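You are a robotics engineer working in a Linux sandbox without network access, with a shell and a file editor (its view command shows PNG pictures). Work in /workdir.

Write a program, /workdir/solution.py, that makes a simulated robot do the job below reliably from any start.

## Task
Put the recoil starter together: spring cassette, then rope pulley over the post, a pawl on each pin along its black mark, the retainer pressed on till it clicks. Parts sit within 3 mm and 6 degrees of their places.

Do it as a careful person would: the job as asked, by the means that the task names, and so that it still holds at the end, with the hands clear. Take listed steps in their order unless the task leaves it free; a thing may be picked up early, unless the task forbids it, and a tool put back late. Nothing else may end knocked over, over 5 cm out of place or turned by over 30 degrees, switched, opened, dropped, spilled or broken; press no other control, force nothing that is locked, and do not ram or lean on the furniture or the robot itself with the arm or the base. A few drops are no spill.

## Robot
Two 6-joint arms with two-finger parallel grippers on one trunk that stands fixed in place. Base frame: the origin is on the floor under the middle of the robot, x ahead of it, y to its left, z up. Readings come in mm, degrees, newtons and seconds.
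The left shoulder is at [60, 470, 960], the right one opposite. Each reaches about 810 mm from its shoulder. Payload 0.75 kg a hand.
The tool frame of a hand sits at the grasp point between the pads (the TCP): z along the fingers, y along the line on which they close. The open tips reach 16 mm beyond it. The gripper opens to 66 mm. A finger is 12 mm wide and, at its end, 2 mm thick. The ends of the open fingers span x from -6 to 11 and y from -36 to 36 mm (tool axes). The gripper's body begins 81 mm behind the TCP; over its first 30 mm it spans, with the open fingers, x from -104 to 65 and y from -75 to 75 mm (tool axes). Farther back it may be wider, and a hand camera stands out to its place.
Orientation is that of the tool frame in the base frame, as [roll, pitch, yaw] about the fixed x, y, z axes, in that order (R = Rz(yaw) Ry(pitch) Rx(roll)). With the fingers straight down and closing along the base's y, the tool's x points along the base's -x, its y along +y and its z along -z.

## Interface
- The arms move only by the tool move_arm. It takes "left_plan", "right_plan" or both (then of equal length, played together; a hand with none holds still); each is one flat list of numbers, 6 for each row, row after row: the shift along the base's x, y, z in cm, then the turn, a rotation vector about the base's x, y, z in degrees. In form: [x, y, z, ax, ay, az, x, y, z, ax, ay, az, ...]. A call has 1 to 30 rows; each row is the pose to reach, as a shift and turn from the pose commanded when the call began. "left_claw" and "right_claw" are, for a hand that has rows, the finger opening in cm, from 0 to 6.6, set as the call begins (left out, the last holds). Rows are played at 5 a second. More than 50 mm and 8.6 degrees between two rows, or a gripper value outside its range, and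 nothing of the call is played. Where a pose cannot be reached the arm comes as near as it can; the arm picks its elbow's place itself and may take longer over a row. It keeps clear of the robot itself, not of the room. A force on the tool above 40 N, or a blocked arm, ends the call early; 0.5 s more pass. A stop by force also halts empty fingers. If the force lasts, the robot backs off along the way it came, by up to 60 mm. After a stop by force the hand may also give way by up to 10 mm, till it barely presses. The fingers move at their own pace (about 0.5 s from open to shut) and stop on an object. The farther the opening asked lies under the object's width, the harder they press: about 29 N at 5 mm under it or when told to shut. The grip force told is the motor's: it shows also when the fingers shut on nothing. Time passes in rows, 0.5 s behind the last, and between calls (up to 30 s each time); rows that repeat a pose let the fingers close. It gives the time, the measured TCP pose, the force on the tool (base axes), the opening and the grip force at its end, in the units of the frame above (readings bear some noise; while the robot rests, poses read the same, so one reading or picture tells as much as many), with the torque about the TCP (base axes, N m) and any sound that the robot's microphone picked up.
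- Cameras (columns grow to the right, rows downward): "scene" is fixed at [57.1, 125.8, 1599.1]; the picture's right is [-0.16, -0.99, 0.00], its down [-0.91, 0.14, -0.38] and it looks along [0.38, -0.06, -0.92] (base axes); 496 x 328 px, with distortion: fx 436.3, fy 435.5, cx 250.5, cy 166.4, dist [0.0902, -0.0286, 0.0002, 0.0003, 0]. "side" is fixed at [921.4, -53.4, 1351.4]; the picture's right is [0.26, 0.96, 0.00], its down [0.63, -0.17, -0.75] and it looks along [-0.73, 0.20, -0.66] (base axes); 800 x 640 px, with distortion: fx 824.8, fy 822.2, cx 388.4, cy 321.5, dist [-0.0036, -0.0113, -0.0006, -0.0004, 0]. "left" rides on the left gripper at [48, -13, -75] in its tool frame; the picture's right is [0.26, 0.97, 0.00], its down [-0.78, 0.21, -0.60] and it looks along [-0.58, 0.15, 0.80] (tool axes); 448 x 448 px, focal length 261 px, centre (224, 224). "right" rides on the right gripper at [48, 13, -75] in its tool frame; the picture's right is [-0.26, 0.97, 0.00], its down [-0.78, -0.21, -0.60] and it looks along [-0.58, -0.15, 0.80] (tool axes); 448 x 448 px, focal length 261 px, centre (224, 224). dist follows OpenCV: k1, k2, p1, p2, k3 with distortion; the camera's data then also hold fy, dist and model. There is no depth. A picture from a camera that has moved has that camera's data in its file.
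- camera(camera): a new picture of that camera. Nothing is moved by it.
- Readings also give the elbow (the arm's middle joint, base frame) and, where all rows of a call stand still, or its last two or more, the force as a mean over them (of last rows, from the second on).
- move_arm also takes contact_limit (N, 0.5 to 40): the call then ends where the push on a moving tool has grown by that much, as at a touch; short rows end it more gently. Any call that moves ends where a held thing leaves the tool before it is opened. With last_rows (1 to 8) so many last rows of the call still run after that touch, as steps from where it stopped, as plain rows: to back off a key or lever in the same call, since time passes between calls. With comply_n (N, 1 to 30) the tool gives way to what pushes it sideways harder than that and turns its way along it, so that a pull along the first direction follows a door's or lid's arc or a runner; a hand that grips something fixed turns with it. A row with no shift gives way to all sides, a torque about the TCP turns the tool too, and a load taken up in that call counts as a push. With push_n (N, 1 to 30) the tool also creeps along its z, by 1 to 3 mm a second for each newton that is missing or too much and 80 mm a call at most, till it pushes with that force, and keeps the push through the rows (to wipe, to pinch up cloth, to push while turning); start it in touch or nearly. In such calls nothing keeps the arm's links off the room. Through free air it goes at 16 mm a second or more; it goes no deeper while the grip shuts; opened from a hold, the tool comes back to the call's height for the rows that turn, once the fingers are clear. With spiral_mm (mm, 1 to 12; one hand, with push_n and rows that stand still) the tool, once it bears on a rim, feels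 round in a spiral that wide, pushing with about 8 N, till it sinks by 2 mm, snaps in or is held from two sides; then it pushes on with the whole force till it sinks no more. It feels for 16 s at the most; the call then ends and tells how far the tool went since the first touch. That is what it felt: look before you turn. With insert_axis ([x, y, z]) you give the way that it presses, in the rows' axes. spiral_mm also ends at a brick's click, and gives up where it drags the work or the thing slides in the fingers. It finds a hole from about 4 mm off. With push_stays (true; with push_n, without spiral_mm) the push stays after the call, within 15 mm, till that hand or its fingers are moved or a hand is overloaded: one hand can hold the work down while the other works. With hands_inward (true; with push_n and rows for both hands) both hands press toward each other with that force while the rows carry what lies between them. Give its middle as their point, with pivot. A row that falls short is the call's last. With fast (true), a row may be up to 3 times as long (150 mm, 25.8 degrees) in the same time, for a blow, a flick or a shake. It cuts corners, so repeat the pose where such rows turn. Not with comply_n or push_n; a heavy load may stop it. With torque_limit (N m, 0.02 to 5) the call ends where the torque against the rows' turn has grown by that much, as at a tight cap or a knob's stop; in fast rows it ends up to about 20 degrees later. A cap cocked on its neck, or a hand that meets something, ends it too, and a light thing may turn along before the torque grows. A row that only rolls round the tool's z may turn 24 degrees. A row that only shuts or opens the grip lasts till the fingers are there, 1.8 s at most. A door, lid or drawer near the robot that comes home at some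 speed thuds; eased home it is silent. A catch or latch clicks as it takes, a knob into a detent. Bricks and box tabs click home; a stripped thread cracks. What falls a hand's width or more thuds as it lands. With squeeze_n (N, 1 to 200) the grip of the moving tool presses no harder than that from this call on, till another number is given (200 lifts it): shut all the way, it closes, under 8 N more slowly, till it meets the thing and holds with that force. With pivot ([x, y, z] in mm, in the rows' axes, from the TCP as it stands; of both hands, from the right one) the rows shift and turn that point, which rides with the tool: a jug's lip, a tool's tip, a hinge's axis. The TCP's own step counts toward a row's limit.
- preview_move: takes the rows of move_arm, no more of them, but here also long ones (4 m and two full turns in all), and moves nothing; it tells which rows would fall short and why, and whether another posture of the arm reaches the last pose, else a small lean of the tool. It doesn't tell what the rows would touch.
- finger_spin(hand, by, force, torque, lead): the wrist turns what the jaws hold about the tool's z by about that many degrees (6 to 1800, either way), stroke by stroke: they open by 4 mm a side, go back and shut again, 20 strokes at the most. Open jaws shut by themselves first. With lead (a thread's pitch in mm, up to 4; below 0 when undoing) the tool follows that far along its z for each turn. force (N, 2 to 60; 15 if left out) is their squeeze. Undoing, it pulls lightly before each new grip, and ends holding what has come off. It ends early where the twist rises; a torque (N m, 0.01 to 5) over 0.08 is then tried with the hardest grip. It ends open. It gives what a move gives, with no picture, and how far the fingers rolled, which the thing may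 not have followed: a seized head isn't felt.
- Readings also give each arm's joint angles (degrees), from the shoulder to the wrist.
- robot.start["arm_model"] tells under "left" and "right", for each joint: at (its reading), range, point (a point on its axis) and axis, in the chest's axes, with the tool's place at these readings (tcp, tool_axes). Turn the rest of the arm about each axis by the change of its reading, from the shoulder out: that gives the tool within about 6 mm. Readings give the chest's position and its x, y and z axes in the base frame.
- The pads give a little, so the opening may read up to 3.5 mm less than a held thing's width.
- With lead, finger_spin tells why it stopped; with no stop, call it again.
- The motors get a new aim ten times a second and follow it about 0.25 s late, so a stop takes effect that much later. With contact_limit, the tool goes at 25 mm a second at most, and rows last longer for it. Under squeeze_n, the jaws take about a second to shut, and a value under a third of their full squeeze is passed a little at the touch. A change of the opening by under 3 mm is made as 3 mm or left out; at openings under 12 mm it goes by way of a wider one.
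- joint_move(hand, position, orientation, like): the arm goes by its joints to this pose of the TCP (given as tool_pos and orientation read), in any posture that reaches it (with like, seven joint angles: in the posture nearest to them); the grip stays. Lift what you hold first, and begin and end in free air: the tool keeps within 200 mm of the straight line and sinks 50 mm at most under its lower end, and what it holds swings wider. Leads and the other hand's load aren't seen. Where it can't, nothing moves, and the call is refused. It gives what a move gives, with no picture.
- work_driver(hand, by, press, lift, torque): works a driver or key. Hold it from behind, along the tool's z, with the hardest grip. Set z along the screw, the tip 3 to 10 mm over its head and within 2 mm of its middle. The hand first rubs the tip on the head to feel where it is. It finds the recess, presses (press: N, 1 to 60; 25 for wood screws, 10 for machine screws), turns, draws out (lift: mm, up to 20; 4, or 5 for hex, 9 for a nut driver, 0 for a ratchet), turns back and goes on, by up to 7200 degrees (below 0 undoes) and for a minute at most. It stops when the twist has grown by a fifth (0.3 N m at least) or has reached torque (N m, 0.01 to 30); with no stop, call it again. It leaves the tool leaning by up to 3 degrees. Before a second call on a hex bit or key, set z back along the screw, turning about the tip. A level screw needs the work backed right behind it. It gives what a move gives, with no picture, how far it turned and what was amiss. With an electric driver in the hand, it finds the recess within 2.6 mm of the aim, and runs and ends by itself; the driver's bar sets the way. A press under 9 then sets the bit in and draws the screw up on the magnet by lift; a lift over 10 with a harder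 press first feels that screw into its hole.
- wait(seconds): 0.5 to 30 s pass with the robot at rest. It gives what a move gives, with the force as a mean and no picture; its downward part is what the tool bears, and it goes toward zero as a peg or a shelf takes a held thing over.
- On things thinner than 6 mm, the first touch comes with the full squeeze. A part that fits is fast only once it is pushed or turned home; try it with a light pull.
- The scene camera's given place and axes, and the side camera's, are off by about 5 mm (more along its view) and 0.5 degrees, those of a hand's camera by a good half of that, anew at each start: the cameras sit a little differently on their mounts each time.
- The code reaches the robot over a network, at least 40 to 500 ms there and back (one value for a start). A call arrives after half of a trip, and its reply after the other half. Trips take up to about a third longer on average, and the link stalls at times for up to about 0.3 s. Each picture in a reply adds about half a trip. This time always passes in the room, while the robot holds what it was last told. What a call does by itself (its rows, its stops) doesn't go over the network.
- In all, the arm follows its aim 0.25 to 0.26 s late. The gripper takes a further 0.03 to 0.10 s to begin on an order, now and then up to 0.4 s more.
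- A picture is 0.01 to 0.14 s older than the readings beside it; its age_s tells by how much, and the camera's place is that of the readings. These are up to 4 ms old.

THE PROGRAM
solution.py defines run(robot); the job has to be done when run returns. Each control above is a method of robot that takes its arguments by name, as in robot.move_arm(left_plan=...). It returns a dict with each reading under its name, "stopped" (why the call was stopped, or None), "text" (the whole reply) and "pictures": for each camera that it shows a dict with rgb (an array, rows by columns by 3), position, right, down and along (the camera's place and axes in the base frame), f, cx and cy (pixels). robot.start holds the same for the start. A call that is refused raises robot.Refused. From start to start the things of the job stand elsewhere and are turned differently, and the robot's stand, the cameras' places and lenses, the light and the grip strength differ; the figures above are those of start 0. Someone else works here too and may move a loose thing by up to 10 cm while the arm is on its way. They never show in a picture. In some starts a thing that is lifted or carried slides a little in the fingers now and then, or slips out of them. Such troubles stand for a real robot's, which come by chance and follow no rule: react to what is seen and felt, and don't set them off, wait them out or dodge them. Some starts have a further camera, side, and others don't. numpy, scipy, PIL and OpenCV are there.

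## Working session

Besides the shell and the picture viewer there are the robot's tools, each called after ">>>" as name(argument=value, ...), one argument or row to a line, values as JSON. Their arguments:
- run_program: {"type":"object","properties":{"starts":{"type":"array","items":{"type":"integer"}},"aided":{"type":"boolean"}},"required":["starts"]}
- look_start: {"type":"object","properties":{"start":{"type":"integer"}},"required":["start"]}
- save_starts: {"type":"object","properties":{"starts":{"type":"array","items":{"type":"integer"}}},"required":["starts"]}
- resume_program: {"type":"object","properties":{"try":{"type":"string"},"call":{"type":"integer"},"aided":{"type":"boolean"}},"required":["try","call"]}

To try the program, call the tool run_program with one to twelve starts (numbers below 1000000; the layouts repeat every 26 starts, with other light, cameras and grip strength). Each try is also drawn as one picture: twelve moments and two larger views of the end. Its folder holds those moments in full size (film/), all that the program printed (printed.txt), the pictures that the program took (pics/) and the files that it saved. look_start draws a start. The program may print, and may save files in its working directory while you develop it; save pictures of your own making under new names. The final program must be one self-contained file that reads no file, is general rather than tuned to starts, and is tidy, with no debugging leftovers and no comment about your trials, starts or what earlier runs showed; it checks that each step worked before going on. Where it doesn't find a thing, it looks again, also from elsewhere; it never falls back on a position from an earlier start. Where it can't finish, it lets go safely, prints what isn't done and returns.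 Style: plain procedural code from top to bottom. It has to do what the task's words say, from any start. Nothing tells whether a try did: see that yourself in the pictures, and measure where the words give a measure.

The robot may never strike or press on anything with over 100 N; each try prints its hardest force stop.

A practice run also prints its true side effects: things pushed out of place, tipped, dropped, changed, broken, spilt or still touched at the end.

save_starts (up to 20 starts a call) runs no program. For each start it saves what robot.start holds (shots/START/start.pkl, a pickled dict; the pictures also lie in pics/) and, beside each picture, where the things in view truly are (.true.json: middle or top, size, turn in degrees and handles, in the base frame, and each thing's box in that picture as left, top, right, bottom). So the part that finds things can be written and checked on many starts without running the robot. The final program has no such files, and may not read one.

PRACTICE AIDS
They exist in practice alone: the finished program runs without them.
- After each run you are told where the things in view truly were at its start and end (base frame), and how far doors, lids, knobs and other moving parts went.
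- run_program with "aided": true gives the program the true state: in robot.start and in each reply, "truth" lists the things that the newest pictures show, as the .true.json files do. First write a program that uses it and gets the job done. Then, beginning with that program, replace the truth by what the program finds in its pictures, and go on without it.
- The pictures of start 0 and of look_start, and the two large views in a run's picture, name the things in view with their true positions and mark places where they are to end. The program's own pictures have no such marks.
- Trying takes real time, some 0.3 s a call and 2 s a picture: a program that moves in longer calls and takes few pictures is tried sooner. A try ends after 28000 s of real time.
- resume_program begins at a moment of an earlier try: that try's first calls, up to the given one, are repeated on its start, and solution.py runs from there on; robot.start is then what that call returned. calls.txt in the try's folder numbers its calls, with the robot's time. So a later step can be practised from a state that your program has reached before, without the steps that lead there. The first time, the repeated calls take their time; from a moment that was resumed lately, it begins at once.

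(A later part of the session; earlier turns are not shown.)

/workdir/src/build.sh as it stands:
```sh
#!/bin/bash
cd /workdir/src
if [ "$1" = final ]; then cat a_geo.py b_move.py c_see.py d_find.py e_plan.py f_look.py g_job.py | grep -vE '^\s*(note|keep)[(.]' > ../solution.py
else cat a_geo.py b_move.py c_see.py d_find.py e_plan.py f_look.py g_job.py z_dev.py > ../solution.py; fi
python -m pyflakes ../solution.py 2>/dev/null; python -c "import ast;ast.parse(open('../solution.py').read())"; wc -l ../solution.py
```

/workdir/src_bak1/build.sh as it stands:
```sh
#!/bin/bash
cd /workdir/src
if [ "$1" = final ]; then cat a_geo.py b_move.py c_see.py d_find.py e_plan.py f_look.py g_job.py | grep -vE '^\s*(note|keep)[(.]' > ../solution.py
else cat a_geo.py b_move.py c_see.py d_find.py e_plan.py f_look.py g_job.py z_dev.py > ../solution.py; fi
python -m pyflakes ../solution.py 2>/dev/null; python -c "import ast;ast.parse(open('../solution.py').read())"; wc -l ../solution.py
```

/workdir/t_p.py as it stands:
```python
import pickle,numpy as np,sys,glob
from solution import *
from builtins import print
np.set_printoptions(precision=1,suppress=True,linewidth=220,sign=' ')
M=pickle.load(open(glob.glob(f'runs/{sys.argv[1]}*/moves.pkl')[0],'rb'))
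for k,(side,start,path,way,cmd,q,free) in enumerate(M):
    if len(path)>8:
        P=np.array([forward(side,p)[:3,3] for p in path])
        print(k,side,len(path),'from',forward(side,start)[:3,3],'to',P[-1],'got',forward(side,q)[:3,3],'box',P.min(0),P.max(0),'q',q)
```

```bash
cd /workdir && src/build.sh && python t_p.py 021_start57 | tail -22; grep -nE '^  \[' runs/021_start57/notes.txt | tail -32 | tr '\n' ' '; grep -B6 -A1 'grip at' runs/021_start57/notes.txt | grep -E '    z|grip' | cut -c1-150
```

```text
1605 ../solution.py
153 right 77 from [ 373.3  116.9  776.4] to [ 374.5 -581.8 1080.3] got [ 378.6 -594.5 1081.2] box [ 340.7 -581.8  779. ] [  405.3   116.7  1081.3] q [-18.3  -3.9  90.7  -5.3  92.3 -17. ]
154 left 40 from [  376.9   587.4  1088.8] to [ 348.7  172.9  785.7] got [ 346.2  173.4  787.2] box [ 348.4  172.9  785.7] [  376.7   585.4  1089.3] q [-47.4  33.5  96.7   3.2  59.2  -0. ]
155 left 24 from [ 345.7  173.7  786. ] to [ 377.   118.3  785.8] got [ 377.6  119.4  782.7] box [ 345.5  118.1  785.8] [ 377.   173.2  787.1] q [-51.4  37.4  89.9  10.8  52.1 -87.3]
156 left 10 from [ 377.6  119.4  782.7] to [ 375.7  119.3  745.8] got [ 375.7  120.   744.8] box [ 375.7  119.3  745.8] [ 377.5  119.5  781. ] q [-51.1  41.7  90.5  10.3  47.  -87.6]
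161 left 12 from [ 375.4  119.3  720.2] to [ 375.9  120.2  784.2] got [ 377.1  119.6  787. ] box [ 375.4  119.3  721.3] [ 375.9  120.2  784.2] q [-51.   36.6  90.4   9.5  51.8 -85.9]
162 left 12 from [ 377.1  119.6  787. ] to [ 526.8  117.8  787.3] got [ 526.   119.9  779.6] box [ 379.7  117.8  787. ] [ 526.8  119.6  787.3] q [-38.3  56.   53.5   4.4  65.4 -28.5]
177 left 12 from [ 531.5  116.4  791.9] to [ 473.6  140.6  804.2] got [ 472.2  141.3  804.8] box [ 473.6  116.4  798.5] [ 531.5  140.6  805.1] q [-39.5  53.   54.7   2.5  82.1  -1. ]
178 left 39 from [ 471.9  141.3  804.2] to [ 529.3   82.1  785.1] got [ 528.3   82.   781.7] box [ 471.8   82.1  785.1] [ 529.5  153.4  807.6] q [-45.1  56.5  54.6  20.1  57.7 126.3]
187 left 39 from [ 527.6   81.5  782.7] to [ 473.6  139.3  804.2] got [ 476.6  140.7  799.4] box [ 473.4   81.6  788.8] [ 527.8  151.2  807.5] q [-39.8  52.4  57.    4.1  78.3  -1.6]
188 left 16 from [ 476.6  140.7  799.4] to [ 460.6   90.2  803. ] got [ 459.4   90.6  806.9] box [ 460.6   90.2  801.9] [ 476.6  140.7  804.4] q [-42.1  55.4  49.3  -4.   81.1 -51.6]
189 left 48 from [ 459.9   88.8  807. ] to [ 527.2   72.7  785.3] got [ 526.6   73.4  781.8] box [ 442.6   72.7  785.3] [ 527.2  129.3  812.6] q [-48.1  61.7  45.3  26.6  66.6 104.1]
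207 left 35 from [ 519.3   63.3  780.2] to [ 471.8  126.   804.3] got [ 471.8  122.6  802.8] box [ 468.9   63.4  787.3] [ 519.3  132.1  808.4] q [-41.6  54.3  52.5   3.9  81.1  -2. ]
208 left 40 from [ 471.8  122.6  802.8] to [  376.5   590.1  1081.4] got [  375.8   588.1  1081.9] box [ 376.5  123.   805.5] [  471.4   590.1  1082.1] q [18.8 -3.9 90.4  2.9 93.9 17.7]
209 right 45 from [ 380.9 -597.1 1082.2] to [ 521.1   49.7  779.6] got [ 516.6   42.7  772.3] box [ 381.4 -595.4  779.6] [  521.1    49.7  1082.2] q [ 52.9  60.9  56.1 -37.6  26.9  47.9]
210 right 10 from [ 516.6   42.7  772.3] to [ 530.8   65.2  764.8] got [ 533.4   65.3  768.9] box [ 517.    43.2  764.8] [ 530.8   65.2  772.1] q [ 52.6  68.   43.1 -31.5  29.3  39.9]
214 right 11 from [ 532.    64.1  765.3] to [ 543.5   81.3  753.5] got [ 535.7   69.8  764.3] box [ 532.2   64.4  753.5] [ 543.5   81.3  765.1] q [ 52.1  70.1  39.1 -25.7  30.5  33.4]
223 right 12 from [ 529.4   70.4  753.7] to [ 543.6   84.5  754.4] got [ 521.2   66.3  753.6] box [ 529.7   70.8  753.6] [ 543.6   84.9  754.4] q [ 52.2  67.2  47.3 -25.7  24.8  32.6]
233 right 16 from [ 514.2   73.2  779. ] to [439.1 -15.8 840.9] got [ 426.6    9.5  855.7] box [439.1 -15.8 784.8] [ 514.2   73.2  840.9] q [50.8 51.1 48.7  6.  69.7 -9.8]
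234 right 40 from [ 426.6    9.5  855.7] to [ 374.5 -581.8 1080.3] got [ 402.6 -600.7 1109.7] box [ 374.5 -581.8  858.9] [  426.1     8.8  1080.3] q [-20.6   2.9  77.   -0.6 101.1 -22.8]
235 left 57 from [  377.6   590.4  1082.9] to [ 506.   106.7  783.5] got [ 503.3  104.5  780.3] box [ 377.6  106.7  783.5] [  506.    589.7  1085.4] q [-43.7  56.6  52.8  13.   69.1 104.4]
257 left 33 from [ 497.5   92.5  784.1] to [ 480.5  128.4  804.3] got [ 483.3  129.7  802.2] box [ 480.5   92.6  789.6] [ 497.9  131.2  806.3] q [-40.2  55.7  49.8   3.8  82.5  -1.4]
260 left 40 from [ 481.2  128.8  803.9] to [  376.5   590.1  1081.4] got [  378.1   588.7  1088.7] box [ 376.5  129.2  806.6] [  480.7   590.1  1081.9] q [18.9 -3.6 88.8  2.7 94.9 18.1]
236:  [42 over_pawl t=436.6] 238:  [43 over_pawl t=440.4] 244:  [44 held_pawl t=454.1] 250:  [45 open_pawl t=471.1] 251:  [46 see_pawl t=505.5] 254:  [47 over_pawl t=513.9] 256:  [48 over_pawl t=517.8] 262:  [49 held_pawl t=531.4] 264:  [50 aim_pawl t=535.5] 271:  [51 aim_pawl t=545.0] 287:  [52 open_pawl t=557.4] 288:  [53 after_pawl t=562.5] 296:  [54 inspect_pawl t=566.9] 305:  [55 pinch_pawl t=579.3] 312:  [56 pinch_pawl t=584.7] 319:  [57 pinch_pawl t=589.0] 327:  [58 inspect_pawl t=611.8] 336:  [59 inspect_pawl t=617.3] 345:  [60 pinch_pawl t=631.6] 352:  [61 pinch_pawl t=637.3] 359:  [62 pinch_pawl t=649.7] 367:  [63 inspect_pawl t=674.4] 376:  [64 pinch_pawl t=698.2] 384:  [65 pinch_pawl t=705.7] 392:  [66 pinch_pawl t=718.4] 401:  [67 inspect_pawl t=746.1] 410:  [68 pinch_pawl t=772.5] 418:  [69 pinch_pawl t=783.3] 426:  [70 pinch_pawl t=795.6] 435:  [71 inspect_pawl t=819.3] 446:  [72 inspect_pawl t=828.2] 457:  [73 inspect_pawl t=836.2]     z 0.0 [0.48 0.16 0.39] [-0.5, 0.3, 3.4] 65.9
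  grip at [-0.48 -0.16 -0.39 -0.09  0.1  -0.19]
    z 0.0 [-0.3  -0.57  0.69] [-1.5, 1.0, 3.4] 65.9
    z -1.0 [-0.83 -0.24 -0.6 ] [-2.6, 1.9, 2.9] 65.9
  grip at [ 0.83  0.24  0.6  -0.22  0.13  0.1 ]
    z 0.0 [1.41 2.21 3.01] [4.7, 7.0, -1.4] 42.0
    z -3.0 [2.28 2.75 3.46] [4.8, 4.4, 0.3] 42.0
  grip at [-2.28 -2.75 -3.46 -0.82  1.03 -0.46]
    z 0.0 [ 1.05 -0.76  2.05] [4.3, -6.5, -1.0] 42.0
    z -2.05 [ 1.14 -1.07  2.05] [-1.8, 3.2, 2.0] 42.0
  grip at [-1.14  1.07 -2.05  0.23  0.09 -0.06]
    z 0.87 [0.76 2.12 2.89] [6.6, 9.8, 1.6] 42.2
    z -2.02 [0.85 2.27 2.98] [4.6, 8.1, 4.0] 42.4
  grip at [-0.85 -2.27 -2.98 -0.28  1.45 -0.55]
    z 0.24 [ 1.34 -0.3   1.08] [-1.7, 2.4, 1.8] 42.0
    z -0.83 [ 0.49  1.   -1.62] [-2.8, 5.5, 4.5] 42.0
  grip at [-0.49 -1.    1.62 -0.18  0.26  0.31]
```

```bash
cd /workdir; wc -l src/*.py; cat src/a_geo.py src/b_move.py
```

```text
  116 src/a_geo.py
  151 src/b_move.py
  290 src/c_see.py
  121 src/d_find.py
  113 src/e_plan.py
  256 src/f_look.py
  502 src/g_job.py
  108 src/x_exp1.py
   17 src/x_exp2.py
   15 src/x_exp3.py
   35 src/x_exp4.py
   30 src/x_exp5.py
   56 src/z_dev.py
 1810 total
"""Assemble a recoil starter: spring cassette, rope pulley, two pawls, retainer.

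Poses are 4x4 matrices in the base frame, lengths are in mm, angles in degrees.
A part's frame stands on its underside, on the axis of its hole.
"""
from itertools import product
from types import SimpleNamespace

import cv2
import numpy as np
from numpy.linalg import inv, norm
from scipy.optimize import least_squares
from scipy.spatial.transform import Rotation

# ------------------------------------------------------------------ the robot

SHOULDER = {"left": np.array([60.0, 470, 960]), "right": np.array([60.0, -470, 960])}
UPPER_ARM, FOREARM, HAND = (59.55, 0, 300), 300.0, 199.7
WRIST_REACH = 598.0
JOINT_LOW = np.array([-165, -95, 27, -70, 18, -165])
JOINT_HIGH = np.array([165, 66, 165, 70, 120, 165])
FRICTION = np.array([0.30, 0.90, 0.35, 0, 0, 0])            # a moving joint trails by this
GIVE = np.array([0.08, 0.012, 0.014, 0.3, 0.09, 0.3])       # how soft the joints are
FINGERTIP = np.array([3.3, 0, 16.3])                        # between the tips, tool frame
WIDE_OPEN = 66.0


class Failure(Exception):
    """A step has not worked."""


# ------------------------------------------------------------------ geometry

def pose(xyz=(0, 0, 0), yaw=0.0, pitch=0.0):
    """A shift, then a turn about z, then a turn about the new y."""
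    a, b = np.radians(yaw), np.radians(pitch)
    ca, sa, cb, sb = np.cos(a), np.sin(a), np.cos(b), np.sin(b)
    return np.array([[ca * cb, -sa, ca * sb, xyz[0]],
                     [sa * cb, ca, sa * sb, xyz[1]],
                     [-sb, 0, cb, xyz[2]],
                     [0, 0, 0, 1]])


def rigid(rotation, position):
    result = np.eye(4)
    result[:3, :3], result[:3, 3] = rotation, position
    return result


def from_vector(vector):
    """The pose of six numbers: a shift and a rotation vector."""
    return rigid(Rotation.from_rotvec(vector[3:], degrees=True).as_matrix(), vector[:3])


def to_vector(frame):
    return np.r_[frame[:3, 3], Rotation.from_matrix(frame[:3, :3]).as_rotvec(degrees=True)]


def carry_points(frame, points):
    return np.asarray(points) @ frame[:3, :3].T + frame[:3, 3]


def raised(frame, height):
    return pose((0, 0, height)) @ frame


def wrap(angle):
    return (angle + 180) % 360 - 180


def bearing(vector):
    return np.degrees(np.arctan2(vector[1], vector[0]))


def heading(angle):
    return np.stack([np.cos(np.radians(angle)), np.sin(np.radians(angle))], -1)


def yaw_of(frame):
    return bearing(frame[:, 0])


def lean_of(frame):
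    return np.degrees(np.arccos(np.clip(frame[2, 2], -1, 1)))


def level(frame, height=0.0):
    """The frame set upright, turned about the point of its axis at this height."""
    return pose(carry_points(frame, (0, 0, height)) - (0, 0, height), yaw_of(frame))


def apart(first, second):
    """Distance of two frames, seen from above."""
    return norm(first[:2, 3] - second[:2, 3])


def forward(side, q):
    """Tool pose for waist, shoulder, elbow, forearm roll, wrist pitch and wrist roll."""
    return (pose(SHOULDER[side], q[0], q[1]) @ pose(UPPER_ARM, 0, q[2])
            @ pose((0, 0, FOREARM), q[3], q[4]) @ pose((0, 0, HAND), q[5]))


def backward(side, tool):
    """Joint angles for a tool pose; beyond reach the elbow comes out straight."""
    wrist = tool[:3, 3] - HAND * tool[:3, 2] - SHOULDER[side]
    upper, crank = norm(UPPER_ARM), np.arctan2(UPPER_ARM[0], UPPER_ARM[2])
    cosine = (wrist @ wrist - upper ** 2 - FOREARM ** 2) / (2 * upper * FOREARM)
    bend = np.arccos(np.clip(cosine, -1, 1))
    lift = (np.arctan2(norm(wrist[:2]), wrist[2]) - crank
            - np.arctan2(FOREARM * np.sin(bend), upper + FOREARM * np.cos(bend)))
    waist, shoulder, elbow = bearing(wrist), np.degrees(lift), np.degrees(bend + crank)
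    rest = pose(yaw=waist, pitch=shoulder + elbow)[:3, :3].T @ tool[:3, :3]
    return np.array([waist, shoulder, elbow, bearing(rest[:, 2]), lean_of(rest),
                     bearing((-rest[2, 0], rest[2, 1]))])


# ------------------------------------------------------------------ moving an arm

def new_arm(robot, side):
    """An arm's state. offsets: true minus read joint angles; sag: commanded minus read."""
    arm = SimpleNamespace(robot=robot, side=side, offsets=np.zeros(6), sag=np.zeros(6), rests=1,
                          calibrated=False, bench=BENCH_HEIGHT, parked=False, grasp=None, clicked=False)
    take_reading(arm, robot.start)
    arm.command = forward(side, arm.joints)
    arm.mount = arm.given_mount = inv(arm.command) @ prepare(robot.start["pictures"][side]).camera
    return arm


def take_reading(arm, reply):
    turn = Rotation.from_euler("xyz", reply[arm.side + "_orientation"], degrees=True)
    arm.joints = backward(arm.side, rigid(turn.as_matrix(), reply[arm.side + "_tool_pos"]))
    arm.opening = reply[arm.side + "_gripper_width"]
    sounds = reply.get("text", "").partition("heard")[2]
    arm.clicked |= "snap" in sounds or "click" in sounds
    arm.reply = reply


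def steady_joints(arm):
    """The joint readings without the wrist's tremor round its command."""
    return np.r_[arm.joints[:3], (backward(arm.side, arm.command) - arm.sag)[3:]]


def tool_of(arm):
    """Where the tool truly is."""
    return forward(arm.side, arm.joints + arm.offsets)


def joints_for(arm, tool):
    """What the joints read when the tool truly has this pose."""
    return backward(arm.side, tool) - arm.offsets


def send(arm, commands, **options):
    """Play commanded poses, in calls of at most 30 rows."""
    for first in range(0, len(commands), 30):
        rows, batch = [], commands[first:first + 30]
        for command in batch:
            turn = Rotation.from_matrix(command[:3, :3] @ arm.command[:3, :3].T)
            rows += [*(command[:3, 3] - arm.command[:3, 3]) / 10, *turn.as_rotvec(degrees=True)]
        reply = arm.robot.move_arm(**{arm.side + "_plan": [float(v) for v in rows]}, **options)
        take_reading(arm, reply)
        arm.command = batch[-1]
        if reply["stopped"]:
            arm.command = forward(arm.side, arm.joints)
            raise Failure(f"the {arm.side} arm was stopped: {reply['stopped']}")


def follow(arm, path, free=True):
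    """Run through joint angles, leading each joint by its friction and its sag.
    In free air, the sag is learnt anew from where the joints come to rest."""
    start = last = arm.joints
    way, commands = np.zeros(6), [arm.command]
    for q in path:
        moving = np.abs(q - last) > 0.04
        way, last = np.where(moving, np.sign(q - last), way), np.where(moving, q, last)
        command = forward(arm.side, q + arm.sag + way * FRICTION)
        change = to_vector(inv(commands[-1]) @ command)
        rows = int(max(norm(change[:3]) / 45, norm(change[3:]) / 8)) + 1
        commands += [commands[-1] @ from_vector(change * (k + 1) / rows) for k in range(rows)]
    send(arm, commands[1:])
    note.moves.append((arm.side, start, path, way, backward(arm.side, arm.command), arm.joints, free))
    if free:
        arm.rests = 1 if np.abs(last - start).max() > 4 else min(arm.rests + 1, 4)
        trust = np.r_[(way[:3] != 0) * max(0.7, 1 / arm.rests), [1 / arm.rests] * 3]
        arm.sag += trust * (backward(arm.side, arm.command) - arm.joints - way * FRICTION - arm.sag)


def line(side, start, goal, step=30.0):
    """Tool poses from start to goal. The wrist goes straight and the hand turns the way
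    that its roll joint allows; the steps are short at both ends."""
    ends = []
    for tool in (start, goal):
        wrist = tool[:3, 3] - HAND * tool[:3, 2]
        angles = Rotation.from_matrix(tool[:3, :3] * [-1, 1, -1]).as_euler("ZYX", degrees=True)
        waist = bearing(wrist - SHOULDER[side])
        ends.append(np.r_[wrist[:2], tool[2, 3], waist + wrap(angles[0] - waist), angles[1:]])
    change = ends[1] - ends[0]
    count = int(1.5 * max(norm(change[:3]), 5 * norm(change[3:])) / step) + 2
    shares = (1 - np.cos(np.pi * np.arange(1, count + 1) / count)) / 2
    states = ends[0] + np.outer(shares, change)
    turns = Rotation.from_euler("ZYX", states[:, 3:], degrees=True).as_matrix() * [-1, 1, -1]
    return [rigid(turn, (*(state[:2] + HAND * turn[:2, 2]), state[2]))
            for state, turn in zip(states, turns)]


def move(arm, *goals, step=30.0, free=True):
    """Go through true tool poses in straight lines."""
    stops = [tool_of(arm), *goals]
    tools = [tool for a, b in zip(stops, stops[1:]) for tool in line(arm.side, a, b, step)]
    follow(arm, [joints_for(arm, tool) for tool in tools], free)


def set_opening(arm, opening, **options):
    send(arm, [arm.command] * 3, **{arm.side + "_claw": float(opening) / 10}, **options)


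def miss(arm, q, goal, point):
    """By how much a point of the tool and the tool's turn miss the goal at these joints."""
    tool = forward(arm.side, q + arm.offsets)
    turn = Rotation.from_matrix(goal[:3, :3] @ tool[:3, :3].T).as_rotvec(degrees=True)
    return np.r_[carry_points(goal, point) - carry_points(tool, point), turn]


def effects(arm, q, point):
    """What a degree of each joint does to a point of the tool and to the tool's turn."""
    tool = forward(arm.side, q + arm.offsets)
    return -np.array([miss(arm, q + unit, tool, point) for unit in np.eye(6)]).T


def nudge(arm, goal, point, across, upright, free=True):
    """One small move of a point of the tool toward its goal. The three big joints move in jerks,
    so only those are used that are worth moving, given the errors allowed across and upright."""
    q, scale, options = steady_joints(arm), np.array([across, across, upright, 1.2, 1.2, 1.5]), []
    error, effect = miss(arm, q, goal, point) / scale, effects(arm, q, point) / scale[:, None]
    for big in product((False, True), repeat=3):
        used, change = np.array([*big, True, True, True]), np.zeros(6)
        change[used] = np.linalg.lstsq(effect[:, used], error, rcond=None)[0]
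        options.append((norm(error - effect @ change) ** 2 + norm(0.1 * effect[:, :3] * big) ** 2, change))
    follow(arm, [q + min(options, key=lambda option: option[0])[1]], free)


def settle(arm, goal, point=FINGERTIP, across=1.0, upright=2.0):
    """Bring a point of the tool to its goal, within the given errors."""
    for _ in range(8):
        error = miss(arm, steady_joints(arm), goal, point)
        if arm.rests > 2 and norm(error[:2]) < across and abs(error[2]) < upright and norm(error[3:]) < 2.2:
            return
        nudge(arm, goal, point, across, upright)


def lower(arm, goal, point, beyond, press):
    """Let a point of the tool straight down, until it is so far beyond its goal, or stays behind
    its command by press. Gives the height at which it is left over the goal."""
    height = wanted = -miss(arm, arm.joints, goal, point)[2]
    while height > 0.6 - beyond and wanted > height - press:
        wanted -= np.clip(height + beyond, 1, 3)
        nudge(arm, raised(goal, wanted), point, 0.5, 0.7, free=False)
        height = -miss(arm, arm.joints, goal, point)[2]
        note('    z', wanted, -miss(arm, arm.joints, goal, point)[:3], arm.reply[arm.side + '_force'], arm.opening)
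    return height


def relax(arm):
    """Stop pressing, and stay."""
    send(arm, [forward(arm.side, arm.joints + arm.sag)] * 2)
```

```bash
cd /workdir; cat src/e_plan.py src/f_look.py
```

```text
# ------------------------------------------------------------------ keeping clear

BEAM_FRONT, BEAM_TOP = 192.0, 836.0     # the robot's own crossbeam


def box_points(*spans):
    axes = [np.linspace(low, high, int((high - low) / 18) + 2) for low, high in spans]
    points = np.array(list(product(*axes)))
    return points[((points == points.min(0)) | (points == points.max(0))).sum(1) > 1]


HAND_POINTS = np.vstack([
    box_points((-32, 27), (-78, 78), (-115, -72)), box_points((-105, -55), (-25, 25), (-140, -86)),
    box_points((36, 64), (-24, 24), (-100, -72)),
    [(*point, z) for point in ring(45, 12)[0] for z in range(-120, -240, -25)]])
FINGER_POINTS = np.vstack([np.linspace(FINGER[a], FINGER[b], 5) for a, b in ((0, 3), (0, 6), (1, 4), (2, 5))]
                          + [box_points((-30, 27), (0, 30), (-70, -50))])


def cylinders(things):
    """What the things take up, as rows of x, y, radius and top."""
    return np.array([(*carry_points(thing.pose, (x, y, 0))[:2], radius, thing.pose[2, 3] + top)
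                     for thing in things if thing.pose is not None
                     for x, y, radius, _, top in BODY[thing.kind]]).reshape(-1, 4)


def others(world, thing):
    return [other for other in world.things if other is not thing]


def hand_points(opening, load=None):
    """Points on the hand, in the tool frame; load is a held thing's kind and pose there."""
    finger = FINGER_POINTS + (0, opening / 2, 0)
    points = [HAND_POINTS, finger, finger * (1, -1, 1)]
    if load:
        for x, y, radius, bottom, _ in BODY[load[0]]:
            points.append(carry_points(load[1], np.c_[ring(radius, 12)[0] + (x, y), [bottom] * 12]))
    return np.vstack(points)


def clearance(world, tool, points, solids):
    """The least gap between the hand and the solids, the clutter, the bench and the robot's beam."""
    points = carry_points(tool, points)
    gap = min(np.maximum(points[:, 0] - BEAM_FRONT, np.abs(points[:, 2] - BEAM_TOP + 30) - 30).min(),
              points[:len(HAND_POINTS), 2].min() - BENCH_HEIGHT)
    solids = np.vstack([solids, world.clutter])
    solids = solids[norm(solids[:, :2] - tool[:2, 3], axis=1) < solids[:, 2] + 220]
    if len(solids):
        beside = np.hypot(points[:, :1] - solids[:, 0], points[:, 1:2] - solids[:, 1]) - solids[:, 2]
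        gap = min(gap, np.maximum(beside, points[:, 2:] - solids[:, 3]).min())
    return gap


def strain(arm, tool):
    """How awkward a pose is for the arm; infinite where it cannot be taken."""
    q = joints_for(arm, tool)
    if (q < JOINT_LOW).any() or (q > JOINT_HIGH).any():
        return np.inf
    tilt = 180 - lean_of(tool)
    return (tilt / 20) ** 2 + (q[5] / 120) ** 2 + (q[3] / 40) ** 2 + max(0, 1 - (q[2] - 27) / 15)


def cost(world, arm, tool, points, solids):
    """Strain, plus a price for coming near anything."""
    price = strain(arm, tool)
    if price < np.inf:
        gap = clearance(world, tool, points, solids)
        price += 4 * max(0, 1 - gap / 25) ** 2 if gap > 3 else np.inf
    return price


def within_reach(arm, tool):
    """The pose, drawn toward the shoulder if it lies too far out."""
    wrist = tool[:3, 3] - HAND * tool[:3, 2] - SHOULDER[arm.side]
    room = np.sqrt(max(WRIST_REACH ** 2 - wrist[2] ** 2, 0))
    return pose((*wrist[:2] * min(0, room / norm(wrist[:2]) - 1), 0)) @ tool


def travel(world, arm, goal):
    """Go to a pose by a way that keeps the hand and its load clear of everything."""
    start = tool_of(arm)
    points = hand_points(arm.opening, arm.grasp and (arm.grasp.thing.kind, arm.grasp.pose))
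    solids = cylinders(others(world, arm.grasp and arm.grasp.thing))
    margin = min(14, *(clearance(world, tool, points, solids) - 2 for tool in (start, goal)))
    chance, best = np.random.default_rng(0), (-np.inf, None)
    for attempt in range(200):
        height = max(start[2, 3], goal[2, 3]) + (15 * attempt if attempt < 8 else chance.uniform(0, 200))
        stops = [raised(tool, height - tool[2, 3]) for tool in (start, goal)]
        if attempt >= 8:
            shift = pose((*chance.normal(0, 70, 2), 0))
            stops = [stops[0], *[shift @ stop for stop in stops if chance.random() < 0.7], stops[1]]
        stops = [within_reach(arm, stop) for stop in stops]
        stops = [stop for stop in stops if min(norm(stop - start), norm(stop - goal)) > 1] + [goal]
        tools = [tool for a, b in zip([start] + stops, stops) for tool in line(arm.side, a, b)]
        if min(joints_for(arm, tool)[2] for tool in tools) < min(20, arm.joints[2] - 1):
            continue
        best = max(best, (min(clearance(world, tool, points, solids) for tool in tools), stops),
                   key=lambda way: way[0])
        if best[0] >= margin:
            break
    if best[0] < min(margin, 2):
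        raise Failure(f"no free way for the {arm.side} arm")
    arm.parked = False
    move(arm, *best[1])


def park(world, arm):
    if not arm.parked:
        out = np.sign(SHOULDER[arm.side][1])
        travel(world, arm, pose((380, out * 580, 1080), 0, 180))
        arm.parked = True


# ------------------------------------------------------------------ keeping track of things

ON_BENCH = (10, 10, 1.0, 0.7, 0.7, 10)
ALL_YAWS = {"housing": range(-6, 9, 3), "pulley": range(-90, 90, 9), "pawl": range(-180, 180, 12)}
NEAR_YAWS = {"housing": range(-6, 9, 3), "pulley": range(-12, 13, 6), "pawl": range(-18, 19, 6)}
RADIUS = {"housing": 66, "cassette": 28, "pulley": 39, "pawl": 15, "retainer": 21}
CLUTTER = {"bottle": [(42, 194)], "funnel": [(50, 25), (34, 55), (14, 102)], "carton": [(72, 74)]}
SEEN = 0.55                 # share of a thing's edges that a picture has to confirm


def new_world(robot):
    """Each thing has a pose, if known. A seated part also has its base and its place on that."""
    things = [SimpleNamespace(kind=kind, pose=None, base=None, place=None, measured=False, home=None)
              for kind in ("housing", "cassette", "pulley", "pawl", "pawl", "retainer")]
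    return SimpleNamespace(robot=robot, arms=[new_arm(robot, side) for side in SHOULDER], things=things,
                           cameras=[name for name in ("scene", "side") if name in robot.start["pictures"]],
                           housing=things[0], pulley=things[2], clutter=np.zeros((0, 4)), misses=[], stands=[])


def loose(world, kind):
    held = [arm.grasp.thing for arm in world.arms if arm.grasp]
    return [thing for thing in world.things
            if thing.kind == kind and thing.base is None and all(thing is not other for other in held)]


def seated(world, kind=None):
    return [thing for thing in world.things if thing.base is not None and kind in (None, thing.kind)]


def place_housing(world, frame):
    """Note the housing's pose, and with it those of the parts on it."""
    world.housing.pose, world.housing.measured = frame, True
    for thing in seated(world):
        thing.pose = thing.base.pose @ thing.place


def distance(arm, spot):
    return norm(spot[:2] - SHOULDER[arm.side][:2])


def handiest_arm(world, spot):
    return min(world.arms, key=lambda arm: distance(arm, spot) - 90 * arm.calibrated)


def use(world, arm):
    """Get the other arm out of the way, and this one calibrated."""
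    if not arm.calibrated:
        calibrate(world, arm)
    for other in world.arms:
        if other is not arm:
            park(world, other)


def sweep(world):
    """Pictures of the hands' cameras from high over the bench."""
    pictures = []
    for arm in world.arms:
        out = np.sign(SHOULDER[arm.side][1])
        for x, y, yaw in ((300, 330, -40), (330, 150, -30), (440, 150, -30), (440, 150, -110)):
            travel(world, arm, pose((x, out * y, 960), out * yaw, 190))
            pictures.append(hand_picture(arm))
        park(world, arm)
    return pictures


def survey(world, thorough=False):
    """Find the housing, the clutter and the loose parts from afar, with the arms out of the way."""
    for arm in world.arms:
        park(world, arm)
    fixed = [prepare(world.robot.camera(camera=name)["pictures"][name])
             for name in world.cameras]
    pictures = fixed + (sweep(world) if thorough else [])
    housing = world.housing
    sightings = [(picture, spot) for picture in pictures
                 for _, spot in peaks(likeness(picture, "housing"), 100, 0.95, 1)]
    if not sightings:
        if thorough:
            raise Failure("the housing is not to be seen")
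        return survey(world, True)
    picture, spot = sightings[0]
    if not (housing.measured and norm(spot - housing.pose[:2, 3]) < 28):
        place_housing(world, pose((*spot, BENCH_HEIGHT), handle_yaw(picture, spot)))
        housing.measured = False
    for picture, spot in sightings:
        if norm(housing.pose[:2, 3] - spot) < 45:
            picture.camera = pose((*housing.pose[:2, 3] - spot, 0)) @ picture.camera

    free = within(housing.pose[:2, 3], 430) & ~within(housing.pose[:2, 3], 72)
    votes = [clutter_likeness(behind(picture, ("housing", housing.pose))) for picture in fixed]
    world.clutter, apart_from = np.zeros((0, 4)), ~within(housing.pose[:2, 3], 95)
    for name, shape in CLUTTER.items():
        for _, spot in peaks(sum(vote[name] for vote in votes) * apart_from, 100, 0.15, 2 if name == "carton" else 1):
            world.clutter = np.vstack([world.clutter, [(*spot, r, BENCH_HEIGHT + top) for r, top in shape]])
            apart_from &= ~within(spot, 100)
            free &= ~within(spot, 45)
            note(' clutter', name, spot, _)

    for kind in ("pulley", "retainer", "cassette", "pawl"):
        scores = np.max([likeness(picture, kind) * (0.75 if k else 1) for k, picture in enumerate(pictures)], 0)
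        for missed, spot in world.misses:
            scores[within(spot, 22)] *= 0.6 if missed == kind else 1
        for thing in loose(world, kind):
            found = peaks(scores * free, 25, 0.1, 1)
            note(' survey', kind, found)
            thing.pose, thing.measured = pose((*found[0][1], BENCH_HEIGHT)) if found else None, False
            if found:
                free &= ~within(found[0][1], RADIUS[kind] + 5)


def viewpoint(world, arm, spot, turn=0, back=55, height=85):
    """An easy pose from which the arm's camera sees a spot. turn is counted from the
    direction in which the arm reaches out to the spot."""
    yaw = bearing(spot - SHOULDER[arm.side][:2]) + turn
    points, solids, options = hand_points(WIDE_OPEN), cylinders(world.things), []
    for aside, tilt, farther in product(range(-150, 180, 30), range(-30, 40, 10), (0, 40, 80, 130, 190)):
        place = spot - (back + farther) * heading(yaw + aside)
        tool = pose((*place, arm.bench + height + 0.45 * farther), yaw + aside, 180 - tilt)
        _, down, depth = carry_points(inv(tool @ arm.mount), (*spot, arm.bench))
        price = strain(arm, tool) / 3 + (aside / 45) ** 2 + farther / 40 + 12 * (down / depth - 0.1) ** 2
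        if price < np.inf and -0.5 < down / depth < 0.6:
            options.append((price, tool))
    for _, tool in sorted(options, key=lambda option: option[0]):
        if clearance(world, tool, points, solids) > 14:
            return tool
    raise Failure(f"the {arm.side} camera cannot get a view of {np.round(spot)}")


def look_at(world, arm, spot, *view):
    travel(world, arm, viewpoint(world, arm, spot, *view))
    if arm.opening < WIDE_OPEN - 1:
        set_opening(arm, WIDE_OPEN)
    return hand_picture(arm)


def sight_housing(world, picture, doubt):
    """The housing's pose in a picture, or None. It is sought where it was, then farther off."""
    known = world.housing.pose

    def near(guess, span):
        parts = [(thing.kind, guess @ inv(known) @ thing.pose) for thing in seated(world)]
        return wide_fit(behind(picture, *parts), "housing", guess, span, doubt, NEAR_YAWS["housing"])

    best = near(known, 14)
    if best[1] < 0.7:
        for _, spot in peaks(likeness(picture, "housing") * within(known[:2, 3], 170), 60, 0.3, 2):
            for rise in (0, -9, 9) if doubt[2] > 5 else (0,):
                best = best_fit([best, near(pose((*spot, known[2, 3] + rise), yaw_of(known)), 14)])
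    if apart(best[0], known) > 2:
        best = near(best[0], 1.2)
    note('  housing q', best[1], to_vector(inv(known) @ best[0]) if best[1] else '')
    return best[0] if best[1] > SEEN else None


def solve_arm(arm, mount, views):
    """Fit the arm's joint offsets, its camera's mount and the housing's pose to its views,
    each of them joint angles and the housing's pose in the camera. Gives that pose and the misfit."""
    spread = np.array([0.2, 0.4, 0.4, 3, 3, 3, 0.5, 0.5, 0.7, 0.3, 0.3, 0.3])
    first = level(forward(arm.side, views[0][0]) @ mount @ views[0][1])

    def errors(x):
        camera, housing, result = mount @ from_vector(x[6:12]), first @ pose(x[12:15], x[15]), []
        for q, seen in views:
            error = to_vector(inv(housing) @ forward(arm.side, q + x[:6]) @ camera @ seen)
            error[5] = (error[5] + 7.5) % 15 - 7.5
            result += [*error / (0.3, 0.3, 0.4, 0.15, 0.15, 0.15) * 190 / norm(seen[:3, 3])]
        return np.r_[result, x[:12] / spread]

    solution = least_squares(errors, np.zeros(16))
    housing = first @ pose(solution.x[12:15], solution.x[15])
    arm.offsets, arm.mount, arm.bench = solution.x[:6], mount @ from_vector(solution.x[6:12]), housing[2, 3]
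    return housing, np.abs(solution.fun[:-12]).max()


def calibrate(world, arm):
    """Learn how the hand truly stands, from views of the housing from several sides."""
    for other in world.arms:
        if other is not arm:
            park(world, other)
    pictures, views = [], []
    for view in [(0, 85, 130), (65, 60, 100), (-65, 60, 100), (0, 45, 90)] * 3:
        picture = look_at(world, arm, world.housing.pose[:2, 3], *view)
        keep('cal', arm, picture)
        pictures.append(picture)
        seen = sight_housing(world, picture, (20, 20, 20, 4, 4, 10))
        if seen is None:
            survey(world)
            continue
        mount, quality = find_mount(arm, pictures[-4:])
        mount = mount if quality > 0.6 else arm.given_mount
        views.append((arm.joints, inv(picture.camera) @ seen))
        housing, misfit = solve_arm(arm, mount, views)
        if misfit > 4:
            views = views[-1:]
            housing, misfit = solve_arm(arm, mount, views)
        place_housing(world, housing)
        note('view', len(views), arm.offsets, housing[:3, 3], yaw_of(housing), 'misfit', misfit)
        if len(views) >= 4 and quality > 0.6:
            arm.calibrated = True
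            return
    raise Failure(f"the {arm.side} camera has not seen the housing well enough")


def find_housing(world):
    """Find the housing from afar, measure it from near by, and survey the bench from it."""
    survey(world)
    arm = handiest_arm(world, world.housing.pose[:2, 3])
    if arm.calibrated:
        picture = look_at(world, arm, world.housing.pose[:2, 3], 0, 85, 130)
        seen = sight_housing(world, picture, (20, 20, 2, 1, 1, 10))
        if seen is None:
            raise Failure("the housing is not where it was")
        place_housing(world, level(seen))
    else:
        calibrate(world, arm)
    survey(world)


def sight_loose(world, arm, picture, kind, near):
    """The loose part of a kind that a picture shows nearest to a spot, or None."""
    scores = likeness(picture, kind) * within(near, 140)
    for thing in world.things:
        if thing.pose is not None and (thing is world.housing or thing.measured and thing.kind != kind):
            scores[within(thing.pose[:2, 3], RADIUS[thing.kind])] = 0
    spots = [spot for _, spot in peaks(scores, 22, 0.45, 3)]
    for spot in sorted(spots, key=lambda spot: norm(spot - near)) + [near]:
        found, quality = wide_fit(picture, kind, pose((*spot, arm.bench)), 12, ON_BENCH, ALL_YAWS.get(kind, (0,)))
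        note('  sight', kind, spot, quality, found[:3, 3], yaw_of(found))
        if quality > SEEN:
            thing = min(loose(world, kind), key=lambda t: 100 if t.pose is None else apart(t.pose, found))
            thing.pose, thing.measured = level(found), True
            return thing
    return None


def find(world, kind):
    """A loose part of this kind, with its pose measured from near by."""
    for attempt in range(5):
        known = [thing for thing in loose(world, kind) if thing.pose is not None]
        if known:
            thing = min(known, key=lambda t: apart(t.pose, world.housing.pose) - 1000 * t.measured)
            if thing.measured:
                return thing
            spot = thing.pose[:2, 3]
            arm = handiest_arm(world, spot)
            use(world, arm)
            for turn in (0, 60, -60)[:2 + (attempt > 0)]:
                picture = look_at(world, arm, spot, turn)
                keep('see_' + kind, arm, picture)
                thing = sight_loose(world, arm, picture, kind, spot)
                if thing:
                    return thing
            world.misses.append((kind, spot))
        survey(world, thorough=attempt % 2 == 1)
    raise Failure(f"the {kind} is not to be found")
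```

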